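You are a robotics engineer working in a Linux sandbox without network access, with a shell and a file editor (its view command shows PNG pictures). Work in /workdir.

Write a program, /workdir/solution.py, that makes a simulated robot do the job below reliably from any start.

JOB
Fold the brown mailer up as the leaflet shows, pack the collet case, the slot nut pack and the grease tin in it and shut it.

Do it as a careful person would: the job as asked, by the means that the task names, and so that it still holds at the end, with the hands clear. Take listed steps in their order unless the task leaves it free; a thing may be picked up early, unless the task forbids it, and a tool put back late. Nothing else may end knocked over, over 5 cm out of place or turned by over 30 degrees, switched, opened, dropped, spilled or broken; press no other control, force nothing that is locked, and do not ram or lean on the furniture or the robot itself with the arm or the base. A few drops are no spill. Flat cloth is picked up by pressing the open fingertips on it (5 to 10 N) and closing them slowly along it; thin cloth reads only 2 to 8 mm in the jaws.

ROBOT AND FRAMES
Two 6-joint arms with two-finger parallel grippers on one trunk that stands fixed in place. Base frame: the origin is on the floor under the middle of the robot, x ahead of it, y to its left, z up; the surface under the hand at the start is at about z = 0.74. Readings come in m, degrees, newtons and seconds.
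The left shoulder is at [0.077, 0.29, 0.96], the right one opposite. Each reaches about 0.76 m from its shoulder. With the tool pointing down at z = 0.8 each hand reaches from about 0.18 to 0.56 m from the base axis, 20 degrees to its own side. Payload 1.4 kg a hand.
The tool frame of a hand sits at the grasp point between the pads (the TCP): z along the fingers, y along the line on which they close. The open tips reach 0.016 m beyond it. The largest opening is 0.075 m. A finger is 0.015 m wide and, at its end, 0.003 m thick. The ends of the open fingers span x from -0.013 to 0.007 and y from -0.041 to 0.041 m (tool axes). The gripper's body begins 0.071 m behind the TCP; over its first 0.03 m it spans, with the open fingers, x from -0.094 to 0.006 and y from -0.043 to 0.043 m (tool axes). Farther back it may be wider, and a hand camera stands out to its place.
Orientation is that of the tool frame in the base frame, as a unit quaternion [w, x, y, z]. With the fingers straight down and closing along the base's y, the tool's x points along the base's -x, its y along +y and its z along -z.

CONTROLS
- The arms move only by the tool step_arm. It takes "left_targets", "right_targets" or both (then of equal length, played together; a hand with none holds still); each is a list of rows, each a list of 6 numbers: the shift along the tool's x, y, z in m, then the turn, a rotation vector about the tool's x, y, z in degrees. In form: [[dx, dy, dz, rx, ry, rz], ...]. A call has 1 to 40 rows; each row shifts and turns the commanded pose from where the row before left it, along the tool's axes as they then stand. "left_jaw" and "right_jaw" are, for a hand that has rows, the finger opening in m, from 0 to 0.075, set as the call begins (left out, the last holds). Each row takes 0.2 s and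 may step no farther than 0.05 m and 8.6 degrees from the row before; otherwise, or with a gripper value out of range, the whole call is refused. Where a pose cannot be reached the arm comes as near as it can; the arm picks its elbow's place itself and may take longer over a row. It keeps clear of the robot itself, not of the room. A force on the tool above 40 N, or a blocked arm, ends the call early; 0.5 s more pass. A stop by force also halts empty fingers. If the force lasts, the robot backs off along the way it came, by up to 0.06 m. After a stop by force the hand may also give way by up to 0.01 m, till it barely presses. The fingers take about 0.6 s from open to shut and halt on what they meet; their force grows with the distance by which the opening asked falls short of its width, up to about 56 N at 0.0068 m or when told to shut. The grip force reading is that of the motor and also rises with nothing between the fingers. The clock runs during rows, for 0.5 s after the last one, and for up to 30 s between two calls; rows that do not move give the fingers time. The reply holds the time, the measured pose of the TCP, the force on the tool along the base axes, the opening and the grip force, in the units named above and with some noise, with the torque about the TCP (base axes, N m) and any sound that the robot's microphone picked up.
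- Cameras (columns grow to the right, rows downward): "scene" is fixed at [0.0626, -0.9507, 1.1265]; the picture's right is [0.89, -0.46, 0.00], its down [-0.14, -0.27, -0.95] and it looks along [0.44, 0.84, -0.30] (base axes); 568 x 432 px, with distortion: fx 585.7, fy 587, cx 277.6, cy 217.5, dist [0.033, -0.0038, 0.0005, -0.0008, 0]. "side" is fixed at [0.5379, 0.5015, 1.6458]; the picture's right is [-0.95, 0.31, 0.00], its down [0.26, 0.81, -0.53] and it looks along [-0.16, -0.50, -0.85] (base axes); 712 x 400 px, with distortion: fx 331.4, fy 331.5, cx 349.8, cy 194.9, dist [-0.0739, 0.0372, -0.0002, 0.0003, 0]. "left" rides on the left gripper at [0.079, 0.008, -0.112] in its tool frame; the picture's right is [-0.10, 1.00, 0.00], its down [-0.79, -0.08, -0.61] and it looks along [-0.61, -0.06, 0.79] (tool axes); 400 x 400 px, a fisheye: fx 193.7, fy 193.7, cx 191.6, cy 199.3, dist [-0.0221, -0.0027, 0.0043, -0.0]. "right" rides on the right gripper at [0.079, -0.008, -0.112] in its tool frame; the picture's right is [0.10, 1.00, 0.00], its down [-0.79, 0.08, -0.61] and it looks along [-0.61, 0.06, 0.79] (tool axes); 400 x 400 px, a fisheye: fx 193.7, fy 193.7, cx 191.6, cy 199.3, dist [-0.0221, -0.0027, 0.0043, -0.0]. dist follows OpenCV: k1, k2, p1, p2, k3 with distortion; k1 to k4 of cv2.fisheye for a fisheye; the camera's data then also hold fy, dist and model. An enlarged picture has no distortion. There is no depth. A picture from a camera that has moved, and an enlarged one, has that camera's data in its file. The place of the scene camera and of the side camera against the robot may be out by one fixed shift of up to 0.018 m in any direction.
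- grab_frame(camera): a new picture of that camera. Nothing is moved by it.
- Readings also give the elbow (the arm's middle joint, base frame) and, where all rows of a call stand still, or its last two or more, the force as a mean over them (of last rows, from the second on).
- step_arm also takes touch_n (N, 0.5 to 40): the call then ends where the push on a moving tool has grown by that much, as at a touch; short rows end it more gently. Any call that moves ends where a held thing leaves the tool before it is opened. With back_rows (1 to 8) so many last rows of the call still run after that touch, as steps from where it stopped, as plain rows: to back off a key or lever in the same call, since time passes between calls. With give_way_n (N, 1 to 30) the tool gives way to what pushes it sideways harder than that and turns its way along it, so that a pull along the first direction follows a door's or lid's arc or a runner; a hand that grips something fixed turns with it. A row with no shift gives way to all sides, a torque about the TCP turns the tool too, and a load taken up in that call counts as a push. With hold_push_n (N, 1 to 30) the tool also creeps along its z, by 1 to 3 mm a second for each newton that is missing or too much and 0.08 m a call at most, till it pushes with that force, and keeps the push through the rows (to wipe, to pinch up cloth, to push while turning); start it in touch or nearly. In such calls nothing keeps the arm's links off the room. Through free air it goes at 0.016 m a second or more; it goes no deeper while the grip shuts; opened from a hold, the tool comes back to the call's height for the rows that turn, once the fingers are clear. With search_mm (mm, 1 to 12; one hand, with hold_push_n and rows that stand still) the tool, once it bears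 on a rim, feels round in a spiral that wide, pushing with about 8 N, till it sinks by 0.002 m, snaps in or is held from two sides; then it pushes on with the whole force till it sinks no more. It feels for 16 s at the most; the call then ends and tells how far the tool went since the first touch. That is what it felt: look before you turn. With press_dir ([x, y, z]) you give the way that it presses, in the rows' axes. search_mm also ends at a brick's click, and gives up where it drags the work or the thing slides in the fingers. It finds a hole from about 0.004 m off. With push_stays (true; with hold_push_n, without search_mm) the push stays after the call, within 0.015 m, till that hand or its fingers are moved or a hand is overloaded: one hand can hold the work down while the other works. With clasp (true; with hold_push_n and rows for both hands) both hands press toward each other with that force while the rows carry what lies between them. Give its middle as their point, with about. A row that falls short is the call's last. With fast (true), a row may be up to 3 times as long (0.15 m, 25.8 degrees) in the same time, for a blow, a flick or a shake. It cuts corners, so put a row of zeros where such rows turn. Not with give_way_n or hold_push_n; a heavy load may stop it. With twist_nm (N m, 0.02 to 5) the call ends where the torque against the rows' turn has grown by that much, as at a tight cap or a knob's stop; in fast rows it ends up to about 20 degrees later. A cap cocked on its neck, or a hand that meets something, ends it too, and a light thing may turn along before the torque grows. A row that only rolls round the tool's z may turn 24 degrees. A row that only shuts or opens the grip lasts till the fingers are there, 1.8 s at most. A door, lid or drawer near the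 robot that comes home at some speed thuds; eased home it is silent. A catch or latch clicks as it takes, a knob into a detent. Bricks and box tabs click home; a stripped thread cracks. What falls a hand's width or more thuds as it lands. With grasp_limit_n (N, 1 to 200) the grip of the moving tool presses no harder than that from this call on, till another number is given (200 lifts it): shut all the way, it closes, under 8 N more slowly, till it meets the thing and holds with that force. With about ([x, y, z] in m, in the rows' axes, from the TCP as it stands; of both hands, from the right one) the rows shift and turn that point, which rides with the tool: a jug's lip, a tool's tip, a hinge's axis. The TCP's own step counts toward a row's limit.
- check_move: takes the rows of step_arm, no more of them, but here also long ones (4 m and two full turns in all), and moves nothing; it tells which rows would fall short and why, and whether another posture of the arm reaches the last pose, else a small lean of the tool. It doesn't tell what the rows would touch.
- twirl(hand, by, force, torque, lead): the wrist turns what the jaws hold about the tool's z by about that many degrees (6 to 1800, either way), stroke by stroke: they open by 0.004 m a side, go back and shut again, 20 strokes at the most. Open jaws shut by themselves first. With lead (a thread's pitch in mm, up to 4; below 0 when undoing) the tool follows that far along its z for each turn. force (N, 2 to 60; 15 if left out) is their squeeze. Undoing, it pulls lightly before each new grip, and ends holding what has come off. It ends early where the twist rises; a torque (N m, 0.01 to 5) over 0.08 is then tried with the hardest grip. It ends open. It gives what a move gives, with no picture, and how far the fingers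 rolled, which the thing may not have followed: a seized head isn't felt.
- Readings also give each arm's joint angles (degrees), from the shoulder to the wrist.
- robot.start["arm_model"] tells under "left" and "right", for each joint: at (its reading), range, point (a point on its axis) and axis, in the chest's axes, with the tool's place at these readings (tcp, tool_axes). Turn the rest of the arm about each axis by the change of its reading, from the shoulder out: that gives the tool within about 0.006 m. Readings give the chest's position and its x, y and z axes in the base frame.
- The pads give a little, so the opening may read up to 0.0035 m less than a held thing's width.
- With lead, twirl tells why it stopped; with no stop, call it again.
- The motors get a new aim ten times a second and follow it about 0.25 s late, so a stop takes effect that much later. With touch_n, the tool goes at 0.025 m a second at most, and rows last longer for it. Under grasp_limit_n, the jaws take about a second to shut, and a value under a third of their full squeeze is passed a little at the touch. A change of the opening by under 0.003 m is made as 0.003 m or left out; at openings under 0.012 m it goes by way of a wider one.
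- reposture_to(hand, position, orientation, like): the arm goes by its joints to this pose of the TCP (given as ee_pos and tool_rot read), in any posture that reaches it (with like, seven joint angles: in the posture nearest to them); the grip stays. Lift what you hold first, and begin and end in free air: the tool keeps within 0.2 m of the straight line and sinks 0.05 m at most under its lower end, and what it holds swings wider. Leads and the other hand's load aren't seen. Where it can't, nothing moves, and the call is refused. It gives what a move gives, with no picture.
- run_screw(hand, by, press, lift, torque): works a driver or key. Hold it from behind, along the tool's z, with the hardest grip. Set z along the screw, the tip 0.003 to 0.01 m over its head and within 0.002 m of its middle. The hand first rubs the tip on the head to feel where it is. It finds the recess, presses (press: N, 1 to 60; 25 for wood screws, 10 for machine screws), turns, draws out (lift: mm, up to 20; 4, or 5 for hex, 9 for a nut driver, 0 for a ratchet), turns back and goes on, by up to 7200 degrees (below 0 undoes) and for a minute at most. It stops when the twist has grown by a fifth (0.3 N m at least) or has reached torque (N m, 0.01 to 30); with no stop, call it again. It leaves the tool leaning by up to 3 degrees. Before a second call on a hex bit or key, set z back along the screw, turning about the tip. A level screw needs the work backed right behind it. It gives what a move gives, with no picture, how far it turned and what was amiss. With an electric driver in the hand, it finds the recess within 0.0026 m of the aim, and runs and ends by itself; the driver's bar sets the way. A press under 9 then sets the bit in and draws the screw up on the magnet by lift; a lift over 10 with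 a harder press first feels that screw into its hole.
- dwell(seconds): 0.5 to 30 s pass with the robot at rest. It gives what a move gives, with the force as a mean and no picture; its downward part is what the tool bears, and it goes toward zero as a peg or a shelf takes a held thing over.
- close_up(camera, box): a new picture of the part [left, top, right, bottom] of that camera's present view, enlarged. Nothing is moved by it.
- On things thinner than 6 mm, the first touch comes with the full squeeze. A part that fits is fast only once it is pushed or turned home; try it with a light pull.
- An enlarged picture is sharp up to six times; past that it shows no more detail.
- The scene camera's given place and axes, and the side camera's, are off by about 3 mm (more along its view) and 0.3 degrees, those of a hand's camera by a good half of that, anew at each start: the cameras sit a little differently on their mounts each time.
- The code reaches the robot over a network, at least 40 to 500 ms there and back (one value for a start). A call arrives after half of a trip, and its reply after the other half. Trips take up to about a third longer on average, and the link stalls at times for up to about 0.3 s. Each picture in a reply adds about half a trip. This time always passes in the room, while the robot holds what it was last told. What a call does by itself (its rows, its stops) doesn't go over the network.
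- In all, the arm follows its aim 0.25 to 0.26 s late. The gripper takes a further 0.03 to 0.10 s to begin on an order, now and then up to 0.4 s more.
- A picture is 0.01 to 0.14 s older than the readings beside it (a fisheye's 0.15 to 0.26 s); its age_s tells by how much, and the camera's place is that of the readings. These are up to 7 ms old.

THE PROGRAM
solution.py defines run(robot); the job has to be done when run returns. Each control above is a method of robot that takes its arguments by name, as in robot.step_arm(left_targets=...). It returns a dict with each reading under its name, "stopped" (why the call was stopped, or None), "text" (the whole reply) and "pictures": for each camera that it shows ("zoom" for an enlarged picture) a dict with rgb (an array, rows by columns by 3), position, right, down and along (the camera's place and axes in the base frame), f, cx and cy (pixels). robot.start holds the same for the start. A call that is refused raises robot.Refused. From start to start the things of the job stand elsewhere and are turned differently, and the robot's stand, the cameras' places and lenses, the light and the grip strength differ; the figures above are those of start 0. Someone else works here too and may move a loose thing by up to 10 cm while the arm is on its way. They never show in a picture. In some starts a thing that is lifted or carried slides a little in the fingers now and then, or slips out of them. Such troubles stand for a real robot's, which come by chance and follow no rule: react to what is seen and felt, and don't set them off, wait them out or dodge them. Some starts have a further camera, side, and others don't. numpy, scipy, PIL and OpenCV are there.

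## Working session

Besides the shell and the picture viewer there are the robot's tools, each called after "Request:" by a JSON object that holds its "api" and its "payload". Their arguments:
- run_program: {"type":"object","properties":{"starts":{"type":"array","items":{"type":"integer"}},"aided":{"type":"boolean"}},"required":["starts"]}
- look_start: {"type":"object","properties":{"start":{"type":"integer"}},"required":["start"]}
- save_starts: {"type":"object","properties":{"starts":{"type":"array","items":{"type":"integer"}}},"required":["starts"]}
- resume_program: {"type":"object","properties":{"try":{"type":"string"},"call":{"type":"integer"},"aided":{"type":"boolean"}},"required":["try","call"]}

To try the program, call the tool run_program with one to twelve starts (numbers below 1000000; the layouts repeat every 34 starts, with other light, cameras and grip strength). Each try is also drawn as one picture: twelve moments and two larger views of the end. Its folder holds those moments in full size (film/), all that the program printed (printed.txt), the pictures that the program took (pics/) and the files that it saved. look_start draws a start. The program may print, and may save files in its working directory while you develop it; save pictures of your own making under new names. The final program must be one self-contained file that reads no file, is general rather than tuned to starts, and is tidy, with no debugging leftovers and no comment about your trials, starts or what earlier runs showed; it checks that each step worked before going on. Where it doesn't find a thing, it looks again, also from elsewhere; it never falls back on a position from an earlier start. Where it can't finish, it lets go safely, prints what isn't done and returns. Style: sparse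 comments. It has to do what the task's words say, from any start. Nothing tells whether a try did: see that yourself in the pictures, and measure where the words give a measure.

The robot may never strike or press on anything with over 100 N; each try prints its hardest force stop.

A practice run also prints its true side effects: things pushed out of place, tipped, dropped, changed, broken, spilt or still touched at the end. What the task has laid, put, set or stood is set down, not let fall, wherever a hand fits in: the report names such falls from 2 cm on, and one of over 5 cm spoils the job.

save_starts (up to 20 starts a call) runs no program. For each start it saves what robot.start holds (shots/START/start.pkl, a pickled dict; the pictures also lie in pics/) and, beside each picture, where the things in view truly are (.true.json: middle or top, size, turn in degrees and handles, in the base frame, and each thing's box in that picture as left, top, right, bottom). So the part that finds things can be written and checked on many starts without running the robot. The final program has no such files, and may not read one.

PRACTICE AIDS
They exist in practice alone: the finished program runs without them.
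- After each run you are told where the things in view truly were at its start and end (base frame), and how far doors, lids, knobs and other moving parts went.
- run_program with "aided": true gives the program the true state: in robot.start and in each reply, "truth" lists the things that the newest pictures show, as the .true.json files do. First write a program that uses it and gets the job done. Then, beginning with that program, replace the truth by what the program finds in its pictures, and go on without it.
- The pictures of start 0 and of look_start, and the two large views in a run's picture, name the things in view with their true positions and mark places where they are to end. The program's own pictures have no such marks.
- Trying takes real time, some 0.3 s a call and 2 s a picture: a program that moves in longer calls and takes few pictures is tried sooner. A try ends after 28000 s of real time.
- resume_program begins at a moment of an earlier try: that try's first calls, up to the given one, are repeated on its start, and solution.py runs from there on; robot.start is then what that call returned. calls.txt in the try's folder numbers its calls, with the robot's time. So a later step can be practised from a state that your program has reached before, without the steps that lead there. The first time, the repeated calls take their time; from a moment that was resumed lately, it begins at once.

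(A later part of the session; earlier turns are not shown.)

Request:
{"api": "resume_program", "payload": {"try": "076_start41", "call": 228, "aided": true}}

```text
start 41: the program ran to its end; ended at 560 s after 38 calls; force stops 0; side effects: none; picture: runs/083_start41/film.png
truly, at the start (base frame, m): brown mailer middle [0.259, 0.145, 0.741], turned -93.0 degrees; collet case middle [0.298, -0.142, 0.75], turned 0.0 degrees; brown mailer inside top [0.263, 0.145, 0.743], turned -93.0 degrees; slot nut pack middle [0.473, -0.068, 0.751], turned -118.0 degrees; grease tin middle [0.419, 0.348, 0.749], turned -87.0 degrees; brown mailer right inner wall middle [0.25, -0.034, 0.741], turned to 0.0 degrees (shut 90.0, open 0.0); brown mailer right wall top middle [0.251, -0.005, 0.741], turned to 0.0 degrees (shut 90.0, open 0.0); brown mailer right outer wall middle [0.253, 0.025, 0.741], turned to -0.0 degrees (shut 90.0, open 0.0); brown mailer right back ear middle [0.332, 0.028, 0.741], turned to 0.0 degrees (shut 90.0, open 0.0); brown mailer right front ear middle [0.174, 0.036, 0.741], turned to -0.0 degrees (shut 90.0, open 0.0); brown mailer left outer wall middle [0.265, 0.265, 0.741], turned to -0.0 degrees (shut 90.0, open 0.0); brown mailer left wall top middle [0.267, 0.295, 0.741], turned to 0.0 degrees (shut 90.0, open 0.0); brown mailer left back ear middle [0.344, 0.254, 0.741], turned to 0.0 degrees (shut 90.0, open 0.0); brown mailer left inner wall middle [0.269, 0.324, 0.741], turned to 0.0 degrees (shut 90.0, open 0.0); brown mailer right lid wing middle [0.414, 0.036, 0.741], turned to 0.0 degrees (shut 90.0, open 0.0); brown mailer left front ear middle [0.186, 0.263, 0.741], turned to -0.0 degrees (shut 90.0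, open 0.0)
truly, at the end (base frame, m): brown mailer middle [0.392, 0.128, 0.741], turned -88.0 degrees; collet case middle [0.242, -0.215, 0.75], turned 69.0 degrees; brown mailer inside top [0.396, 0.129, 0.743], turned -88.0 degrees; slot nut pack middle [0.236, -0.357, 0.751], turned -113.0 degrees; grease tin middle [0.467, 0.458, 0.749], turned -88.0 degrees; brown mailer left front ear middle [0.354, 0.219, 0.77], turned to 84.6 degrees (shut 90.0, open 0.0); brown mailer left lid wing middle [0.463, 0.232, 0.846], turned to 0.4 degrees (shut 90.0, open 0.0); brown mailer left back ear middle [0.426, 0.23, 0.77], turned to 64.8 degrees (shut 90.0, open 0.0); brown mailer left outer wall middle [0.388, 0.248, 0.742], turned to 0.9 degrees (shut 90.0, open 0.0); brown mailer left wall top middle [0.387, 0.278, 0.742], turned to 0.2 degrees (shut 90.0, open 0.0); brown mailer left inner wall middle [0.386, 0.307, 0.743], turned to 0.0 degrees (shut 90.0, open 0.0); brown mailer lid middle [0.466, 0.131, 0.845], turned to -1.2 degrees (shut 90.0, open 0.0); brown mailer front wall middle [0.334, 0.126, 0.767], turned to 81.9 degrees (shut 90.0, open 0.0); brown mailer back wall middle [0.451, 0.131, 0.768], turned to 79.5 degrees (shut 90.0, open 0.0); brown mailer tuck flap middle [0.481, 0.132, 0.919], turned to 0.1 degrees (shut 90.0, open 0.0); brown mailer right lid wing middle [0.471, 0.03, 0.846], turned to -1.2 degrees (shut 90.0, open 0.0)
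truly, parts that move: brown mailer right inner wall turns from 90 (shut) to 0 (open) degrees: 0 at the start, 0 to 0 on the way, 0 at the end; brown mailer right wall top turns from 90 (shut) to 0 (open) degrees: 0 at the start, 0 to 0.2 on the way, 0.2 at the end; brown mailer right outer wall turns from 90 (shut) to 0 (open) degrees: -0 at the start, -0 to 0.6 on the way, 0.6 at the end; brown mailer right back ear turns from 90 (shut) to 0 (open) degrees: 0 at the start, 0 to 82 on the way, 82 at the end; brown mailer right front ear turns from 90 (shut) to 0 (open) degrees: -0 at the start, -0 to 83.6 on the way, 83.6 at the end; brown mailer left outer wall turns from 90 (shut) to 0 (open) degrees: -0 at the start, -0 to 1 on the way, 0.9 at the end; brown mailer left wall top turns from 90 (shut) to 0 (open) degrees: 0 at the start, 0 to 0.2 on the way, 0.2 at the end; brown mailer left back ear turns from 90 (shut) to 0 (open) degrees: 0 at the start, 0 to 80.5 on the way, 64.8 at the end
--- 8 6 -3.928352449583235
[235] over at [-90   1  62] F [-1 -2  0] w75.1 | 393,128 y-87.6 t0 front=82 back=80 feL=84 beL=80 wingL=5
[236] on at [-91  -7  50] F [ 1  2 -7] w74.8 | 393,128 y-87.6 t0 back=86 beL=77
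[238] drawn at [-91  -6  47] F [ 0  0 -6] w55.6 | 393,128 y-87.6 t0 front=91 back=80
[240] waited at [-91  -6  47] F [ 0  0 -7] w55.6 | 392,128 y-88.1 t0 
[242] off at [-91  -3  78] F [0 0 1] w55.9 | 392,128 y-88.1 t0 front=82
--- 8 10 -3.928352449583235
[247] over at [-91   0  63] F [-1 -1  0] w73.7 | 392,128 y-88.1 t0 
[248] on at [-96 -10  48] F [  0   0 -11] w73.7 | 392,128 y-88.1 t0 front=80 back=89 beL=70 wingL=2
[250] drawn at [-95 -10  46] F [ 0 -1 -9] w55.6 | 392,128 y-88.1 t0 front=90 back=80
[252] waited at [-95 -10  46] F [ 0 -2 -9] w55.6 | 392,128 y-88.1 t0 
[254] off at [-94  -3  78] F [0 0 1] w55.6 | 392,128 y-88.1 t0 front=82
--- 18 8 -3.8023817754674853
[259] over at [-94   1  61] F [ 0 -1  2] w73.7 | 392,128 y-88.1 t0 
[260] on at [-97  -7  49] F [ 1  2 -8] w73.4 | 392,128 y-88.1 t1 back=89 lid=-1 beL=61 wingL=-1
[262] drawn at [-97  -7  46] F [ 0 -1 -7] w54.3 | 392,128 y-88.1 t0 front=88 back=80 beL=65
[264] waited at [-97  -7  46] F [ 0 -1 -7] w54.3 | 392,128 y-88.1 t0 
[266] off at [-96  -2  79] F [-1  0  0] w54.5 | 392,128 y-88.1 t0 front=82
```

```bash
cd /workdir && wc -l src/* && cat dev/x5.py && cat dev/x4.py && cat dev/b.sh && cat dev/aid.py
```

```text
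  141 src/a_geom.py
   49 src/b_model.py
  215 src/c_robot.py
  320 src/d_vision.py
  203 src/e_job.py
  314 src/f_move.py
  375 src/g_fold.py
   39 src/h_pack.py
   89 src/i_close.py
   16 src/j_main.py
 1761 total
def run(robot):
    job = begin(robot, '076_start41', 'e'); L, R = job.arms; rig = job.rig; arm = L
    for tilt, force, j0, j1 in ((8, 6, 74, 56), (8, 10, 74, 56), (18, 8, 74, 54)):
        def pose(height, push=0): return job.at(arm, (-93, 0, height), lean(180, tilt, 180), TIP, -push * UP)
        print('---', tilt, force, job.ease(arm, pose(52)))
        job.travel({arm: pose(90)}, {arm: j0}); rig.move(arm, pose(62), speed=60); rig.settle(arm); tell(job, 'over', arm)
        rig.move(arm, pose(54), pose(53, force), speed=25, rest=2); tell(job, 'on', arm); snap(job, 'scene', (-90, 0, 40), 90)
        rig.move(arm, pose(51, force), jaw=j1, rest=4); tell(job, 'drawn', arm); snap(job, 'scene', (-90, 0, 40), 90)
        rig.wait(10); tell(job, 'waited', arm)
        job.shift(arm, UP * 30, speed=40); tell(job, 'off', arm)
    _print(''.join(LOG))
def run(robot): play(robot)
#!/bin/bash
cd /workdir; cat src/*.py dev/aid.py "$@" > solution.py; python3 -m py_compile solution.py && echo ok


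# ---------------------------------------------------------------- practice aids
import pickle, json, time
np.set_printoptions(precision=1, suppress=True, linewidth=200)
SHORT = {'front wall': 'front', 'back wall': 'back', 'lid': 'lid', 'tuck flap': 'tuck'}
for _w, _e in (('left', 'L'), ('right', 'R')):
    SHORT.update({f'{_w} front ear': 'front ear' + _e, f'{_w} back ear': 'back ear' + _e, f'{_w} lid wing': 'wing' + _e,
                  f'{_w} outer wall': 'outer' + _e, f'{_w} wall top': 'top' + _e, f'{_w} inner wall': 'inner' + _e})
def true_state(reading):
    th = {t['name']: t for t in reading.get('truth', [])}; m = th.get('brown mailer')
    ang = {SHORT[n[13:]]: t['now'] for n, t in th.items() if 'now' in t and n[13:] in SHORT}
    if m is None: return None, None, ang, th
    c = A(m['centre']) * 1000 - TABLE; yaw = m['yaw']; fr = panel_frames(ang); num = 0
    for n, t in th.items():
        k = SHORT.get(n[13:])
        if k and 'pivot' in t and k[:3] in ('out', 'top') and (k[0] == 'o' or 'outer' + k[-1] in ang):
            R, s = fr[k]; l = R @ [*PANELS[k][1], 0] + s; d = A(t['pivot']) * 1000 - TABLE - c
            num += complex(d[0], d[1]) * complex(l[0], l[1]).conjugate()
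    if abs(num) > 1e4: yaw = yaw + np.clip(wrap(np.degrees(np.angle(num)) - yaw), -.5, .5)
    B = Rz(yaw); loc = lambda n, k: (A(th['brown mailer ' + n][k]) * 1000 - TABLE - A([c[0], c[1], 0])) @ B
    for w, sg in (('back', 1), ('front', -1)):
        for e in ('left', 'right'):
            if w not in ang and f'brown mailer {e} {w} ear' in th:
                a = A(th[f'brown mailer {e} {w} ear']['axis']) @ B * (1 if e == 'left' else -1); ang[w] = np.degrees(np.arctan2(a[2] * sg, a[1]))
    for e in ('left', 'right'):
        if f'brown mailer {e} lid wing' in th:
            a = A(th[f'brown mailer {e} lid wing']['axis']) @ B * (1 if e == 'left' else -1); tot = np.degrees(np.arctan2(a[2], a[1]))
            if 'back' in ang and 'lid' not in ang: ang['lid'] = wrap(tot - ang['back'])
            if 'lid' in ang and 'back' not in ang: ang['back'] = wrap(tot - ang['lid'])
    return c, yaw, dict(sorted(ang.items(), key=lambda i: NAMES.index(i[0]))), th
def tell(job, tag='', arm=None, at=TIP, last={}):
    c, yaw, ang, th = true_state(job.rig.reading); s = ''
    if arm is not None: s = f' at {job.local(arm, A(at, float)).round().astype(int)} F {(-arm.force @ job.axes * [arm.side, 1, 1]).round().astype(int)} w{arm.width:.1f}'
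    print(f'[{job.rig.n}] {tag}{s} |', '' if c is None else f'{c[0]:.0f},{c[1]:.0f} y{yaw:.1f} t{th["brown mailer"]["tilt"]}',
          ' '.join(f"{k.replace('front ear', 'fe').replace('back ear', 'be')}={v:.0f}" for k, v in ang.items() if abs(v - last.get(k, 0)) > 1.2)); last.update({k: v for k, v in ang.items() if abs(v - last.get(k, 0)) > 1.2})
def see(job):
    c, yaw, ang, th = true_state(job.rig.reading)
    if c is not None: job.centre, job.axes = A([c[0], c[1], 0]), Rz(yaw)
    job.angles.update(ang)
    for t in job.things:
        if t.name in th: t.place, t.yaw = (A(th[t.name]['centre']) * 1000 - TABLE) * [1, 1, 0], th[t.name]['yaw']
def where(job):
    c, yaw, ang, th = true_state(job.rig.reading); c, B = (job.centre, job.axes) if c is None else (c * [1, 1, 0], Rz(yaw))
    return {t.name[:4]: ((((A(th[t.name]['centre']) * 1000 - TABLE) - c) @ B).round().astype(int).tolist(), th[t.name]['tilt']) for t in job.things if t.name in th}
_call = Rig.call
def _counted(self, control, **k):
    r = _call(self, control, **k); self.n += 1
    if r.get('stopped'): print(f'  [{self.n}] stopped:', r['stopped'][:110])
    odd = [l for l in r.get('text', '').split('\n') if l.strip() and not l.startswith(('t:', 'left_', 'right_', 'chest', 'left joints allow', 'right joints allow', 'truth', 'stops so far'))]
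    if odd and control not in ('close_up', 'grab_frame') and not r.get('stopped'): print(f'  [{self.n}] text:', ' / '.join(odd).replace('out of reach, approached as far as the arm can', 'short')[:200])
    snd = [l for l in r.get('text', '').split('\n') if re.search('click|sound|thud|hear', l)]
    if snd and r.get('stopped'): print(f'  [{self.n}] SOUND', snd[0][:100])
    self.bad += bool(r.get('stopped') or 'out of reach' in r.get('text', ''))
    if self.bad > 14: raise SystemExit
    return r
Rig.call = _counted; Rig.n = 0; Rig.bad = 0
def snap(job, cam='scene', P=(0, 30, 50), half=170, name=None):
    c = job.cams.get(cam) or job.cams['scene']; cam = cam if cam in job.cams else 'scene'
    d = (job.centre + job.axes @ A(P, float) + TABLE) / 1000 - c['position']; z = d @ c['along']
    x = d @ c['right'] / z * c['f'] + c['cx']; y = d @ c['down'] / z * c['f'] + c['cy']; r = half / 1000 / z * c['f']; H, W = c['rgb'].shape[:2]
    im = job.rig.call('close_up', camera=cam, box=[int(max(0, x - r)), int(max(0, y - r * .75)), int(min(W, x + r)), int(min(H, y + r * .75))])['pictures']['zoom']['rgb']
    job.snaps.append(cv2.putText(cv2.resize(im, (480, 360), interpolation=cv2.INTER_AREA), f'{job.rig.n} {name or ""}', (4, 16), 0, .55, (255, 255, 0), 1))
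    S = job.snaps + [job.snaps[0] * 0] * (-len(job.snaps) % 3)
    cv2.imwrite('snaps.png', np.vstack([np.hstack(S[i:i + 3]) for i in range(0, len(S), 3)])[..., ::-1])
def save(job, tag):
    d = dict(arms=[a.__dict__ for a in job.arms], things=[t.__dict__ for t in job.things], bench=job.bench.__dict__, n=job.rig.n, cams=job.cams,
             rest={k: v for k, v in job.__dict__.items() if k in ('state', 'work_area', 'gauge', 'slips')})
    pickle.dump(d, open(f'state_{tag}.pkl', 'wb')); print(f'== saved {tag} at call {job.rig.n} t={job.rig.reading["t"]:.0f}')
def begin(robot, run=None, tag=None):
    st = robot.start
    if run: robot.start = pickle.load(open('/workdir/shots/9/start.pkl', 'rb'))
    job = Closer(robot); job.snaps = []; job.gauge = np.zeros(3); job.cams = {k: v for k, v in st.get('pictures', {}).items() if k in ('scene', 'side')}
    if run:
        d = pickle.load(open(f'/workdir/runs/{run}/state_{tag}.pkl', 'rb')); job.rig.n = d['n']; job.cams = d['cams']; job.rig.reading = robot.start = st
        for o, v in zip([*job.arms, *job.things], d['arms'] + d['things']): o.__dict__.update(v)
        job.bench = Bench.__new__(Bench); job.bench.__dict__.update(d['bench']); job.__dict__.update(d['rest']); job.locate(job.state); job.choose_stations()
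        if 'left_ee_pos' in st:
            for a in job.arms: a.read(st)
    return job
def compare(job, tag='seen'):
    c, yaw, ang, th = true_state(job.rig.reading)
    if c is None: return print(f'[{job.rig.n}] {tag}', job.state[:3], {k: round(v) for k, v in job.angles.items() if abs(v) > 3})
    e = job.state[:3] - (*c[:2], yaw); e[2] = wrap(e[2])
    print(f'[{job.rig.n}] {tag} {job.state[:3]} err {e}', ' '.join(f"{k.replace('front ear', 'fe').replace('back ear', 'be')}={v:.0f}/{job.angles[k]:.0f}" for k, v in ang.items() if abs(v - job.angles[k]) > 3))
def spy(cls, name, after):
    f = getattr(cls, name)
    def g(self, *a, **k):
        r = f(self, *a, **k); after(self, r, *a); return r
    setattr(cls, name, g)
def _found(job, r, t, arm=None):
    th = true_state(job.rig.reading)[3]
    if arm and t.name in th: print(f'[{job.rig.n}] {t.name[:6]} {t.place[:2]} err {t.place[:2] - A(th[t.name]["centre"][:2]) * 1000} {0 if t.round else wrap(2 * (t.yaw - th[t.name]["yaw"])) / 2:.0f}')
spy(Job, 'inspect', lambda job, r, *a: compare(job)); spy(Mover, 'find', _found)
spy(Mover, 'drag', lambda job, r, c, d, p: tell(job, f'drag {c[0][:, :2].round().astype(int).tolist()} {d} {p[0]} -> {p[-1]}'))
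def zoom(job, arm, P, half, size=720):
    c = job.rig.call('grab_frame', camera=arm.name)['pictures'][arm.name]
    d = (job.centre + job.axes @ A(P, float) + TABLE) / 1000 - c['position']; x, y, z = d @ c['right'], d @ c['down'], d @ c['along']
    r = np.hypot(x, y); th = np.arctan2(r, z); u, v = c['cx'] + c['f'] * th * x / r, c['cy'] + c['f'] * th * y / r; h = half / 1000 / np.linalg.norm(d) * c['f']
    im = job.rig.call('close_up', camera=arm.name, box=[int(max(0, u - h)), int(max(0, v - h)), int(min(400, u + h)), int(min(400, v + h))])['pictures']['zoom']
    job.zooms = getattr(job, 'zooms', []) + [cv2.resize(im['rgb'], (size, size))]; cv2.imwrite('zooms.png', np.hstack(job.zooms)[..., ::-1]); return im
STAGES = dict(s='survey', a='arrange', f='fold_front', b='fold_back', e='fold_ears', w='fold_sides', p='pack', z='shut')
def play(robot, stages='safbewpz', run=None, tag=None, fresh=True):
    import traceback
    job = begin(robot, run, tag)
    try:
        if run and fresh:
            for a in job.arms: a.reset(); a.adrift = True
            job.inspect()
        for k in stages:
            getattr(job, STAGES[k])()
            if k == 's': compare(job); job.choose_stations(); print('stations', *(s.goal for s in job.stations))
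            save(job, k)
    except Exception as e:
        print('FAILED', repr(e), [(f.name, f.lineno) for f in traceback.extract_tb(e.__traceback__)][1:]); tell(job)
    except SystemExit: print('too many stops')
    sys.stdout.flush(); open('log.txt', 'w').write(''.join(LOG)); _print(''.join(LOG[-3:])[-400:])
    return job
import sys, builtins, io
LOG = []; _print = builtins.print
def print(*a, **k):
    b = io.StringIO(); _print(*a, **k, file=b); LOG.append(b.getvalue()); open('log.txt', 'a').write(b.getvalue())
```

```bash
cd /workdir && cat src/g_fold.py
```

```text
# ---------------------------------------------------------------- folding
# Card springs back, so walls and ears are bent to their stop at 140 degrees and held there for a while.
# Front wall, its ear, skew of the fingers, push, downward push.
FRONT_ROLL = ((0, 35, 6, 0, 0), (40, 34, 22, 0, 0), (70, 26, 42, 0, 0), (100, 6, 56, 0, 0), (120, 0, 58, 0, 0), (145, -3, 58, 0, 3))
# Back wall, lid, its wing, skew of the fingers, push, downward push.
BACK_ROLL = ((0, 0, 33, 20, 0, 0), (25, 3, 25, 5, 2, 0), (60, 4, 15, -15, 2, 0), (84, 4, 5, -23, 1.5, 0), (84, 4, 5, -23, 1, 3.5))
BACK_OVER = ((100, 4, 0, -27, 1, 4), (115, 2, -3, -27, 0, 4), (128, 3, -5, -27, 0, 4), (141, 4, -5, -27, 0, 5))
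# Outer wall, wall top, inner wall, tilt and dip of the hand, jaw, push, reach along the inner wall, inward pull.
SIDE_SWEEP = ((8, 0, 0, 54, 9, 0, 0, 33, 0), (25, 5, 5, 54, 12, 0, .5, 33, 0), (45, 10, 6, 48, 22, 0, 1, 33, 0),
              (70, 16, 8, 33, 32, 12, 1, 33, 0), (90, 20, 10, 20, 36, 26, 1.5, 33, 0), (90, 38, 17, 12, 38, 50, 3, 28, 0))
SIDE_ROLL = ((90, 66, 17, 8, 38, 60, 3.5, 26, 1.2), (90, 82, 22, 4, 38, 60, 4, 28, 1.5), (90, 86, 42, 0, 38, 60, 3.5, 34, 1.5),
             (90, 88, 58, 0, 36, 56, 3, 42, 1))
SIDE = 'outer', 'top', 'inner'


def partway(stages, angle):
    """The stage at which the first column has this angle, and the stages that follow it."""
    return A([np.interp(angle, A(stages)[:, 0], column) for column in A(stages).T]), [stage for stage in stages if stage[0] > angle + 5]


class Folder(Mover):
    def hold(self, arm, u, v, R, force=14, over=45):
        """Press the card to the table with shut fingertips."""
        def pose(height, push=0):
            return self.at(arm, (u, v, height), R, CORNER, -push * UP)

        self.travel({arm: pose(over)}, {arm: 0})
        self.rig.move(arm, pose(14), rest=0)
        self.rig.move(arm, pose(3), pose(3, 3), pose(3, force), speed=25)
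        tell(self, f'hold {u} {v} {force}', arm, CORNER)

    def hold_base(self, arm):
        self.hold(arm, -24, 3, lean(188, 44, 183), 11, 85)

    def leave_base(self, arm):
        self.shift(arm, (0, 0, 40), (-60, 0, 50), (-90, 0, 10), rest=0)

    def prise(self, arm, edge, length, turn, dip, angle, moment=110, press=6, jaw=75, give=12):
        """Lift a flat flap by friction, one pad pushing on its free edge while the other finger just clears the card."""
        edge = A([*edge, 0.])
        crease = edge + ALONG * length

        def lying(gap, height=0, inward=0, down=0):
            return self.at(arm, edge - ALONG * gap + UP * height, R, at, ALONG * inward - UP * down)

        def arc(a, radius=length, press=0., torque=0.):
            out, up = UP * sin(a) - ALONG * cos(a), UP * cos(a) + ALONG * sin(a)
            return self.at(arm, crease + out * radius, R, at, torque * up - press * out)

        def lift(angles):
            self.rig.move(arm, *(arc(a, length, press, moment / length * min(1, a / give)) for a in angles), speed=40)
            along, _, up = self.local(arm, at) - crease
            tell(self, f'prised {np.degrees(np.arctan2(up, -along)):.0f} r{np.hypot(along, up):.0f}/{length}', arm, at)
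            return np.degrees(np.arctan2(up, -along)), np.hypot(along, up)

        for clearance in (9.5, 6, 14):
            R = Rz(turn) @ askew(180, np.degrees(clearance / jaw), -90, dip)
            at = fingertip(R, -ALONG, jaw)
            self.travel({arm: lying(12, 35)}, {arm: jaw})
            self.rig.move(arm, lying(12, 10), rest=0)
            self.rig.move(arm, lying(12), lying(11, 0, 0, 3.5), lying(0, 0, 2, 3.5), lying(0, 0, press + 1, 3), speed=25)
            now, radius = lift((8, 16, 24))
            if radius > length - 13:
                break
            self.rig.move(arm, arc(35, radius), lying(12, 35), speed=50)
        else:
            raise Trouble('the finger slips off the edge')
        now, radius = lift(np.arange(32, angle + 1, 8))
        self.rig.move(arm, arc(now - 3), arc(now - 10, length + 16), arc(now - 10, length + 36), speed=40)
        tell(self, 'let go')
        if now > angle + 9:
            raise Trouble('the finger slips off the edge')

    def fork(self, panel, angles, spot, skew, push=0, down=0):
        """The left jaws on both faces of a flap, the fingers turned by `skew` in its plane."""
        pose = self.on_panel(self.left, panel, angles, (*spot, 0), aim((cos(skew), sin(skew), 0), A([0, -1, 0])), TIP, UP * push)
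        pose.push -= UP * down
        return pose

    def wing_fork(self, back, lid, wing, *how):
        return self.fork('wingL', {'back': back, 'lid': lid, 'wingL': wing}, (-102, 160), *how)

    def ear_fork(self, front, ear, *how):
        return self.fork('front earL', {'front': front, 'front earL': ear}, (-108, -79), *how)

    def pinch(self, fork, wall):
        """Slip one finger under a raised flap and shut the other on it."""
        def pose(out, height):
            return Pose(fork.place + self.axes @ (-out, 0, height), fork.R)

        rig, arm = self.rig, self.left
        self.travel({arm: pose(40, 30)}, {arm: np.interp(wall, (0, 25), (24, 40))})
        rig.move(arm, pose(40, 3.5), speed=40)
        rig.settle(arm)
        rig.move(arm, pose(0, 3), speed=40)
        rig.grip(arm, 0)
        tell(self, 'shut', arm)
        self.still_pinched(arm)

    def still_pinched(self, arm):
        if not 1 < arm.width < 5:
            raise Trouble('the card is not between the fingers')

    def raise_front(self):
        """Take the front wall by its left ear and roll it up."""
        rig, (L, R), front = self.rig, self.arms, max(self.angles['front'], 0)
        start, stages = partway(FRONT_ROLL, front * (front > 6))
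        self.hold(R, -30, 15, lean(185, 38, 185), 14)
        if front + self.angles['front earL'] < 20:
            self.prise(L, (-140, -75), 50, 0, 3, 40, 55, 4.5)
        self.pinch(self.ear_fork(*start), front)
        rig.move(L, *(self.ear_fork(*stage) for stage in stages), speed=50)
        tell(self, 'over', L)
        self.still_pinched(L)
        rig.wait(16)
        rig.move(L, self.ear_fork(110, 0, 58), self.ear_fork(86, 0, 58), speed=50)
        rig.grip(L, 30)
        self.shift(L, (-35, 0, 55))
        self.shift(R, UP * 45, rest=0)
        tell(self, 'out')

    def raise_back(self):
        """Take the lid by its left wing and roll it up, and the back wall with it."""
        rig, (L, R), back = self.rig, self.arms, max(self.angles['back'], 0)
        start, stages = partway(BACK_ROLL, back * (back > 6))
        if back < 10:
            self.hold(R, -45, 162, lean(232, 36, -80), 12)
            if self.angles['wingL'] < 20:
                self.prise(L, (-125.8, 168), 44, 0, 22, 40)
            self.pinch(self.wing_fork(*BACK_ROLL[0]), 0)
            self.shift(R, UP * 80, rest=0)
        self.hold(R, -50, 0, lean(188, 45, 195), 14, 70)
        if back >= 10:
            self.pinch(self.wing_fork(back, self.angles['lid'], *start[2:4]), back)
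        rig.move(L, *(self.wing_fork(*stage) for stage in stages), speed=50)
        tell(self, 'up', L)
        self.still_pinched(L)
        self.shift(R, (0, 0, 30), (-170, -20, 30), rest=0)
        rig.move(L, *(self.wing_fork(*stage) for stage in BACK_OVER), speed=50)
        tell(self, 'over', L)
        self.still_pinched(L)
        rig.wait(14)
        rig.move(L, self.wing_fork(120, 0, -5, -27, 0, 2), self.wing_fork(100, 0, -3, -27, 0, 1), self.wing_fork(88, -2, 0, -27), speed=50)
        rig.grip(L, 30)
        self.shift(L, (-60, -10, 25))
        tell(self, 'out')

    def fold_ear(self, arm, wall):
        """Push an ear round to its stop with the fingertips, so that it comes to rest near square."""
        s, name = (1 if wall == 'back' else -1), wall + ' earL'

        def pose(a, push=0., beyond=0, lift=0):
            late = np.clip((a - 30) / 50, 0, 1)
            turn, shift = panel_frames({wall: 82 + 8 * late, name: a})[name]
            if s > 0:
                R, at, radius = lean(230 - 10 * late, 50 + 5 * late, 302 + 8 * late), TIP + (1 - late) * A([7, 0, -16]), 49 - 13 * late
            else:
                R, at, radius = lean(185, 45, 190), TIP, 36
            place = turn @ (-90 - radius - beyond, s * (75 - (4 - 2 * s) * late), -2 - 3 * late) + shift + UP * lift
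            return self.at(arm, place, R, at, turn @ (push * A([.8 * (1 - late), -.4 * late, 0]) * (s > 0) + push * UP))

        gap = -3 if s > 0 else -20
        self.travel({arm: pose(gap, 0, 30, 60)}, {arm: 0})
        self.rig.move(arm, pose(gap, 0, 30), pose(gap, 0, 8), speed=60)
        self.rig.move(arm, pose(0, .5), pose(30, 1), *(pose(a, 1.5) for a in (60, 90, 115, 142)), speed=45)
        tell(self, 'ear', arm)
        self.rig.wait(8)
        self.rig.move(arm, pose(130), pose(100), pose(70), pose(60, 0, 40, 20), pose(60, 0, 50, 70), speed=60)
        tell(self, 'out')

    def hook(self, arm, u, v):
        """A fingertip behind the lid's wing."""
        R = lean(195, 66, 195)
        return self.at(arm, (u, v, 114), R, fingertip(R, A([0, 1, 0]), 75) * [0, 1, 1])

    def erect(self):
        """Folding the ears has leant both walls outward: nudge them upright again."""
        (L, R), poke = self.arms, lean(180, 25, 180)

        def stage(u, v, front, height=40):
            return self.hook(L, u, v), self.at(R, (-55, front, height), poke, fingertip(poke, A([0, -1, 0]), 50) * [0, 1, 1])

        behind = np.interp(self.angles['back'], (55, 72), (160, 118))
        self.travel(dict(zip((L, R), stage(-165, behind, -82, 90))), {L: 75, R: 50})
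        for stages in ([(-108, behind, -82), (-108, 50, -55)], [(-108, 75, -70), (-108, 100, -82), (-165, 100, -82, 90)]):
            self.rig.lines(dict(zip((L, R), zip(*(stage(*s) for s in stages)))), speed=60)
            tell(self, 'erect')

    def on_side(self, arm, outer, top, inner, R, jaw, push=0., reach=33, lift=0, finger=ALONG):
        """A fingertip on the outer face of a side's inner wall."""
        return self.on_panel(arm, 'innerL', {'outerL': outer, 'topL': top, 'innerL': inner}, (-153.1 - reach, -3, lift - 3),
                             R, fingertip(R, finger, jaw) * [0, 1, 1], UP * push, True)

    def side_angles(self, arm):
        """How far a side's outer wall is raised, and how far its inner wall is bent against that."""
        outer, top, inner = (self.angles[name + END[arm.side]] for name in SIDE)
        return A([outer, top + inner])

    def lift_side(self, arm):
        """Get one finger under a flat side and crease it up far enough for the shut fingers."""
        def scoop(outer, reach, lift=0, push=0):
            return self.on_side(arm, outer, outer / 10, outer / 10, Rz(24) @ askew(180, 52, -90, 8), 32, push, reach, lift, -ALONG)

        if self.side_angles(arm).sum() < 12:
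            self.prise(arm, (-204.2, 0), 54, 10, 8, 56, 125, 7, 52, 24)
        self.travel({arm: scoop(0, 72, 35)}, {arm: 32})
        self.rig.move(arm, scoop(0, 68, 14), scoop(0, 64, 5.5), speed=25)
        self.rig.settle(arm)
        self.rig.move(arm, scoop(0, 44, 5.5), scoop(3, 37), speed=30)
        tip = scoop(0, 0).at * [1, arm.side, 1]
        tell(self, 'under', arm, tip)
        if self.local(arm, tip)[0] < -199:
            raise Trouble('the finger does not get under the side')
        self.rig.move(arm, scoop(20, 35, 0, 1), scoop(40, 35, 0, 1), scoop(60, 35, 0, 1), scoop(40, 35), scoop(20, 37), scoop(10, 70), speed=55)
        tell(self, 'scooped')

    def clamp(self, arm, u, z, down=0):
        return self.at(arm, (u, 3, z), askew(180, 0, -90, 38), TIP, -down * UP)

    def hold_wall(self, arm):
        """Grip a finished side wall and bear down on it."""
        self.travel({arm: self.clamp(arm, -90, 75)}, {arm: 34})
        self.rig.move(arm, self.clamp(arm, -90, 14), speed=60)
        self.rig.move(arm, self.clamp(arm, -90, 14), jaw=3, rest=4)
        self.rig.move(arm, self.clamp(arm, -90, 14, 9), speed=30)
        tell(self, 'wall held', arm)

    def leave_wall(self, arm):
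        self.shift(arm, UP)
        self.rig.grip(arm, 30, 3)
        self.shift(arm, (0, -10, 75))

    def lock_side(self, arm, clicks):
        """Squeeze a rolled side together, ease the grip and stroke it downward until both tabs click home."""
        rig = self.rig
        rig.move(arm, self.clamp(arm, -80, 18), jaw=34, speed=30, rest=2)
        for height, slack in ((22, 1.), (15, .7), (22, 1.3), (18, 1.), (22, .6)):
            with suppress(Trouble):
                rig.move(arm, self.clamp(arm, -89, height), jaw=2, speed=30, rest=4)
                tell(self, 'shut', arm)
                if 7 < arm.width < 10.5:
                    rig.grip(arm, arm.width + slack, 6)
                    tell(self, f'eased {rig.reading[arm.name + "_gripper_force"]}', arm)
                    rig.move(arm, *(self.clamp(arm, -89, height - sink, push) for sink, push in ((0, 5), (3, 9), (5, 11))), speed=15, rest=2)
            tell(self, f'slid {rig.reading[arm.name + "_gripper_force"]}', arm)
            if rig.clicks >= clicks or arm.width < 7:
                break
            with suppress(Trouble):
                rig.move(arm, self.clamp(arm, -85, 14), jaw=22, speed=30, rest=2)
        with suppress(Trouble):
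            rig.move(arm, self.clamp(arm, -89, 14), jaw=70, speed=30, rest=3)
        rig.move(arm, self.clamp(arm, -89, 75), speed=60)
        if rig.clicks < clicks:
            raise Trouble('the tabs do not go into their slots')

    def roll_side(self, arm, clicks, expected):
        """Sweep a side up, roll its inner wall over the ears and lock it; `expected` follows how far it has got."""
        other, first, end = self.other(arm), arm is self.right, END[arm.side]
        raised, bent = self.side_angles(arm)

        def reached(*angles):
            expected.update(zip((name + end for name in SIDE), angles))

        def pose(outer, top, inner, tilt, dip, jaw, push, reach, inward, lift=0):
            R = Rz(np.interp(outer, (25, 70), (24, 0))) @ Ry(-tilt) @ askew(180, 0, -90, dip)
            pose = self.on_side(arm, outer, max(top, (bent - inner) * (raised > 25)), inner, R, jaw, push, reach, lift)
            pose.push += self.axes @ ALONG * arm.side * inward
            return pose

        def through(stages):
            for stage in stages:
                self.rig.move(arm, pose(*stage), jaw=stage[5], speed=50, rest=0)
            tell(self, f'{stage}', arm, pose(*stage).at * [1, arm.side, 1])

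        expected.update({'back': (80, 6), 'front': (82, 6)} if first else {})
        reached((raised, 10), (self.angles['top' + end], 12), (self.angles['inner' + end], 2))
        if first:
            self.square_up(self.stations[1])
        else:
            self.hold_wall(other)
        if bent > 105:
            self.travel({arm: self.clamp(arm, -85, 95)}, {arm: 64})
        else:
            if first:
                self.hold_base(other)
            if raised > 25:
                start, stages = partway(SIDE_SWEEP[:-1], raised)
                self.travel({arm: pose(*start[:6], 0, 33, 0, -35)}, {arm: start[5]})
                through([start, *stages, SIDE_SWEEP[-1]])
            else:
                self.lift_side(arm)
                through([(8, 0, 0, 54, 9, 0, 0, 70, 0), *SIDE_SWEEP])
            reached((52, 15), (35, 20), (12, 2))
            if first:
                self.leave_base(other)
        if first:
            self.rig.swing({other: self.hook(other, -165, 118)}, {other: 75})
            self.rig.move(other, self.hook(other, -108, 118), self.hook(other, -108, 52), speed=60)
            tell(self, 'hooked', other)
        if bent > 105:
            self.rig.move(arm, self.clamp(arm, -85, 22), speed=40)
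        else:
            through(SIDE_ROLL)
        reached((80, 12), (72, 12), (85, 25))
        try:
            self.lock_side(arm, clicks)
        finally:
            if self.rig.clicks >= clicks:
                reached((90, 2), (81, 0), (99, 0))
                expected.update({'back': (88, 4), 'front': (88, 4), 'front ear' + end: (90, 0), 'back ear' + end: (90, 0)})
        if first:
            self.rig.move(other, self.hook(other, -108, 80), self.hook(other, -175, 80), speed=60)
        else:
            self.leave_wall(other)
        tell(self, 'out')

    def carry_box(self, goal):
        """Both hands hold the side walls and slide the box."""
        def hands(*places, **options):
            self.rig.lines({arm: [self.clamp(arm, *place) for place in places] for arm in self.arms}, **options)

        self.travel({arm: self.clamp(arm, -90, 75) for arm in self.arms}, {arm: 34 for arm in self.arms})
        hands((-90, 14), speed=60)
        hands((-90, 14), jaws={arm: 4 for arm in self.arms}, rest=4)
        self.locate(np.r_[goal, self.state[3:]])
        hands((-90, 15), speed=30, rest=2)
        hands((-90, 14), jaws={arm: 34 for arm in self.arms}, rest=4)
        hands((-90, 80), speed=60)

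    def stand(self, least, *names):
        return all(self.angles[name] > least for name in names)

    def fold_front(self):
        self.attempt('raising the front wall', self.raise_front, {'front': (82, 12), 'front earL': (0, 10)}, lambda: self.stand(70, 'front'), 4)

    def fold_back(self):
        def step():
            self.square_up(self.stations[0])
            self.raise_back()

        self.attempt('raising the back wall', step, {'back': (81, 12), 'lid': (0, 6), 'wingL': (0, 10)}, lambda: self.stand(70, 'back'), 4)

    def fold_ears(self):
        def unfolded(arm):
            return [wall for wall in ('back', 'front') if not self.stand(least, f'{wall} ear{END[arm.side]}')]

        def step(arm):
            self.square_up(self.stations[1])
            self.hold_base(self.other(arm))
            for wall in unfolded(arm):
                self.fold_ear(arm, wall)
            self.leave_base(self.other(arm))

        def erect(least):
            self.attempt('setting the walls upright', self.erect, {'back': (81, 6), 'front': (82, 6)},
                         lambda: self.stand(least, 'back', 'front'), 2, needed=False)

        for least in (75, 75, 70, 65):
            for arm in self.arms:
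                expected = {'back': (74, 6), 'front': (77, 6), **{f'{wall} ear{END[arm.side]}': (82, 10) for wall in unfolded(arm)}}
                erect(66)
                self.attempt('folding the ears in', lambda: step(arm), expected, lambda: not unfolded(arm), 1, needed=False)
            erect(79)
            if not any(map(unfolded, self.arms)):
                return
        raise Trouble('the ears do not stay folded in')

    def fold_sides(self):
        for arm in (self.right, self.left):
            clicks, expected = self.rig.clicks + 2, {}
            self.attempt('rolling a side wall in', lambda: self.roll_side(arm, clicks, expected), expected, lambda: self.rig.clicks >= clicks, 5)
        station = self.stations[2]
        self.attempt('squaring the box up', lambda: self.carry_box(station.goal), None, lambda: station.suits(self.state), 2, needed=False)
```

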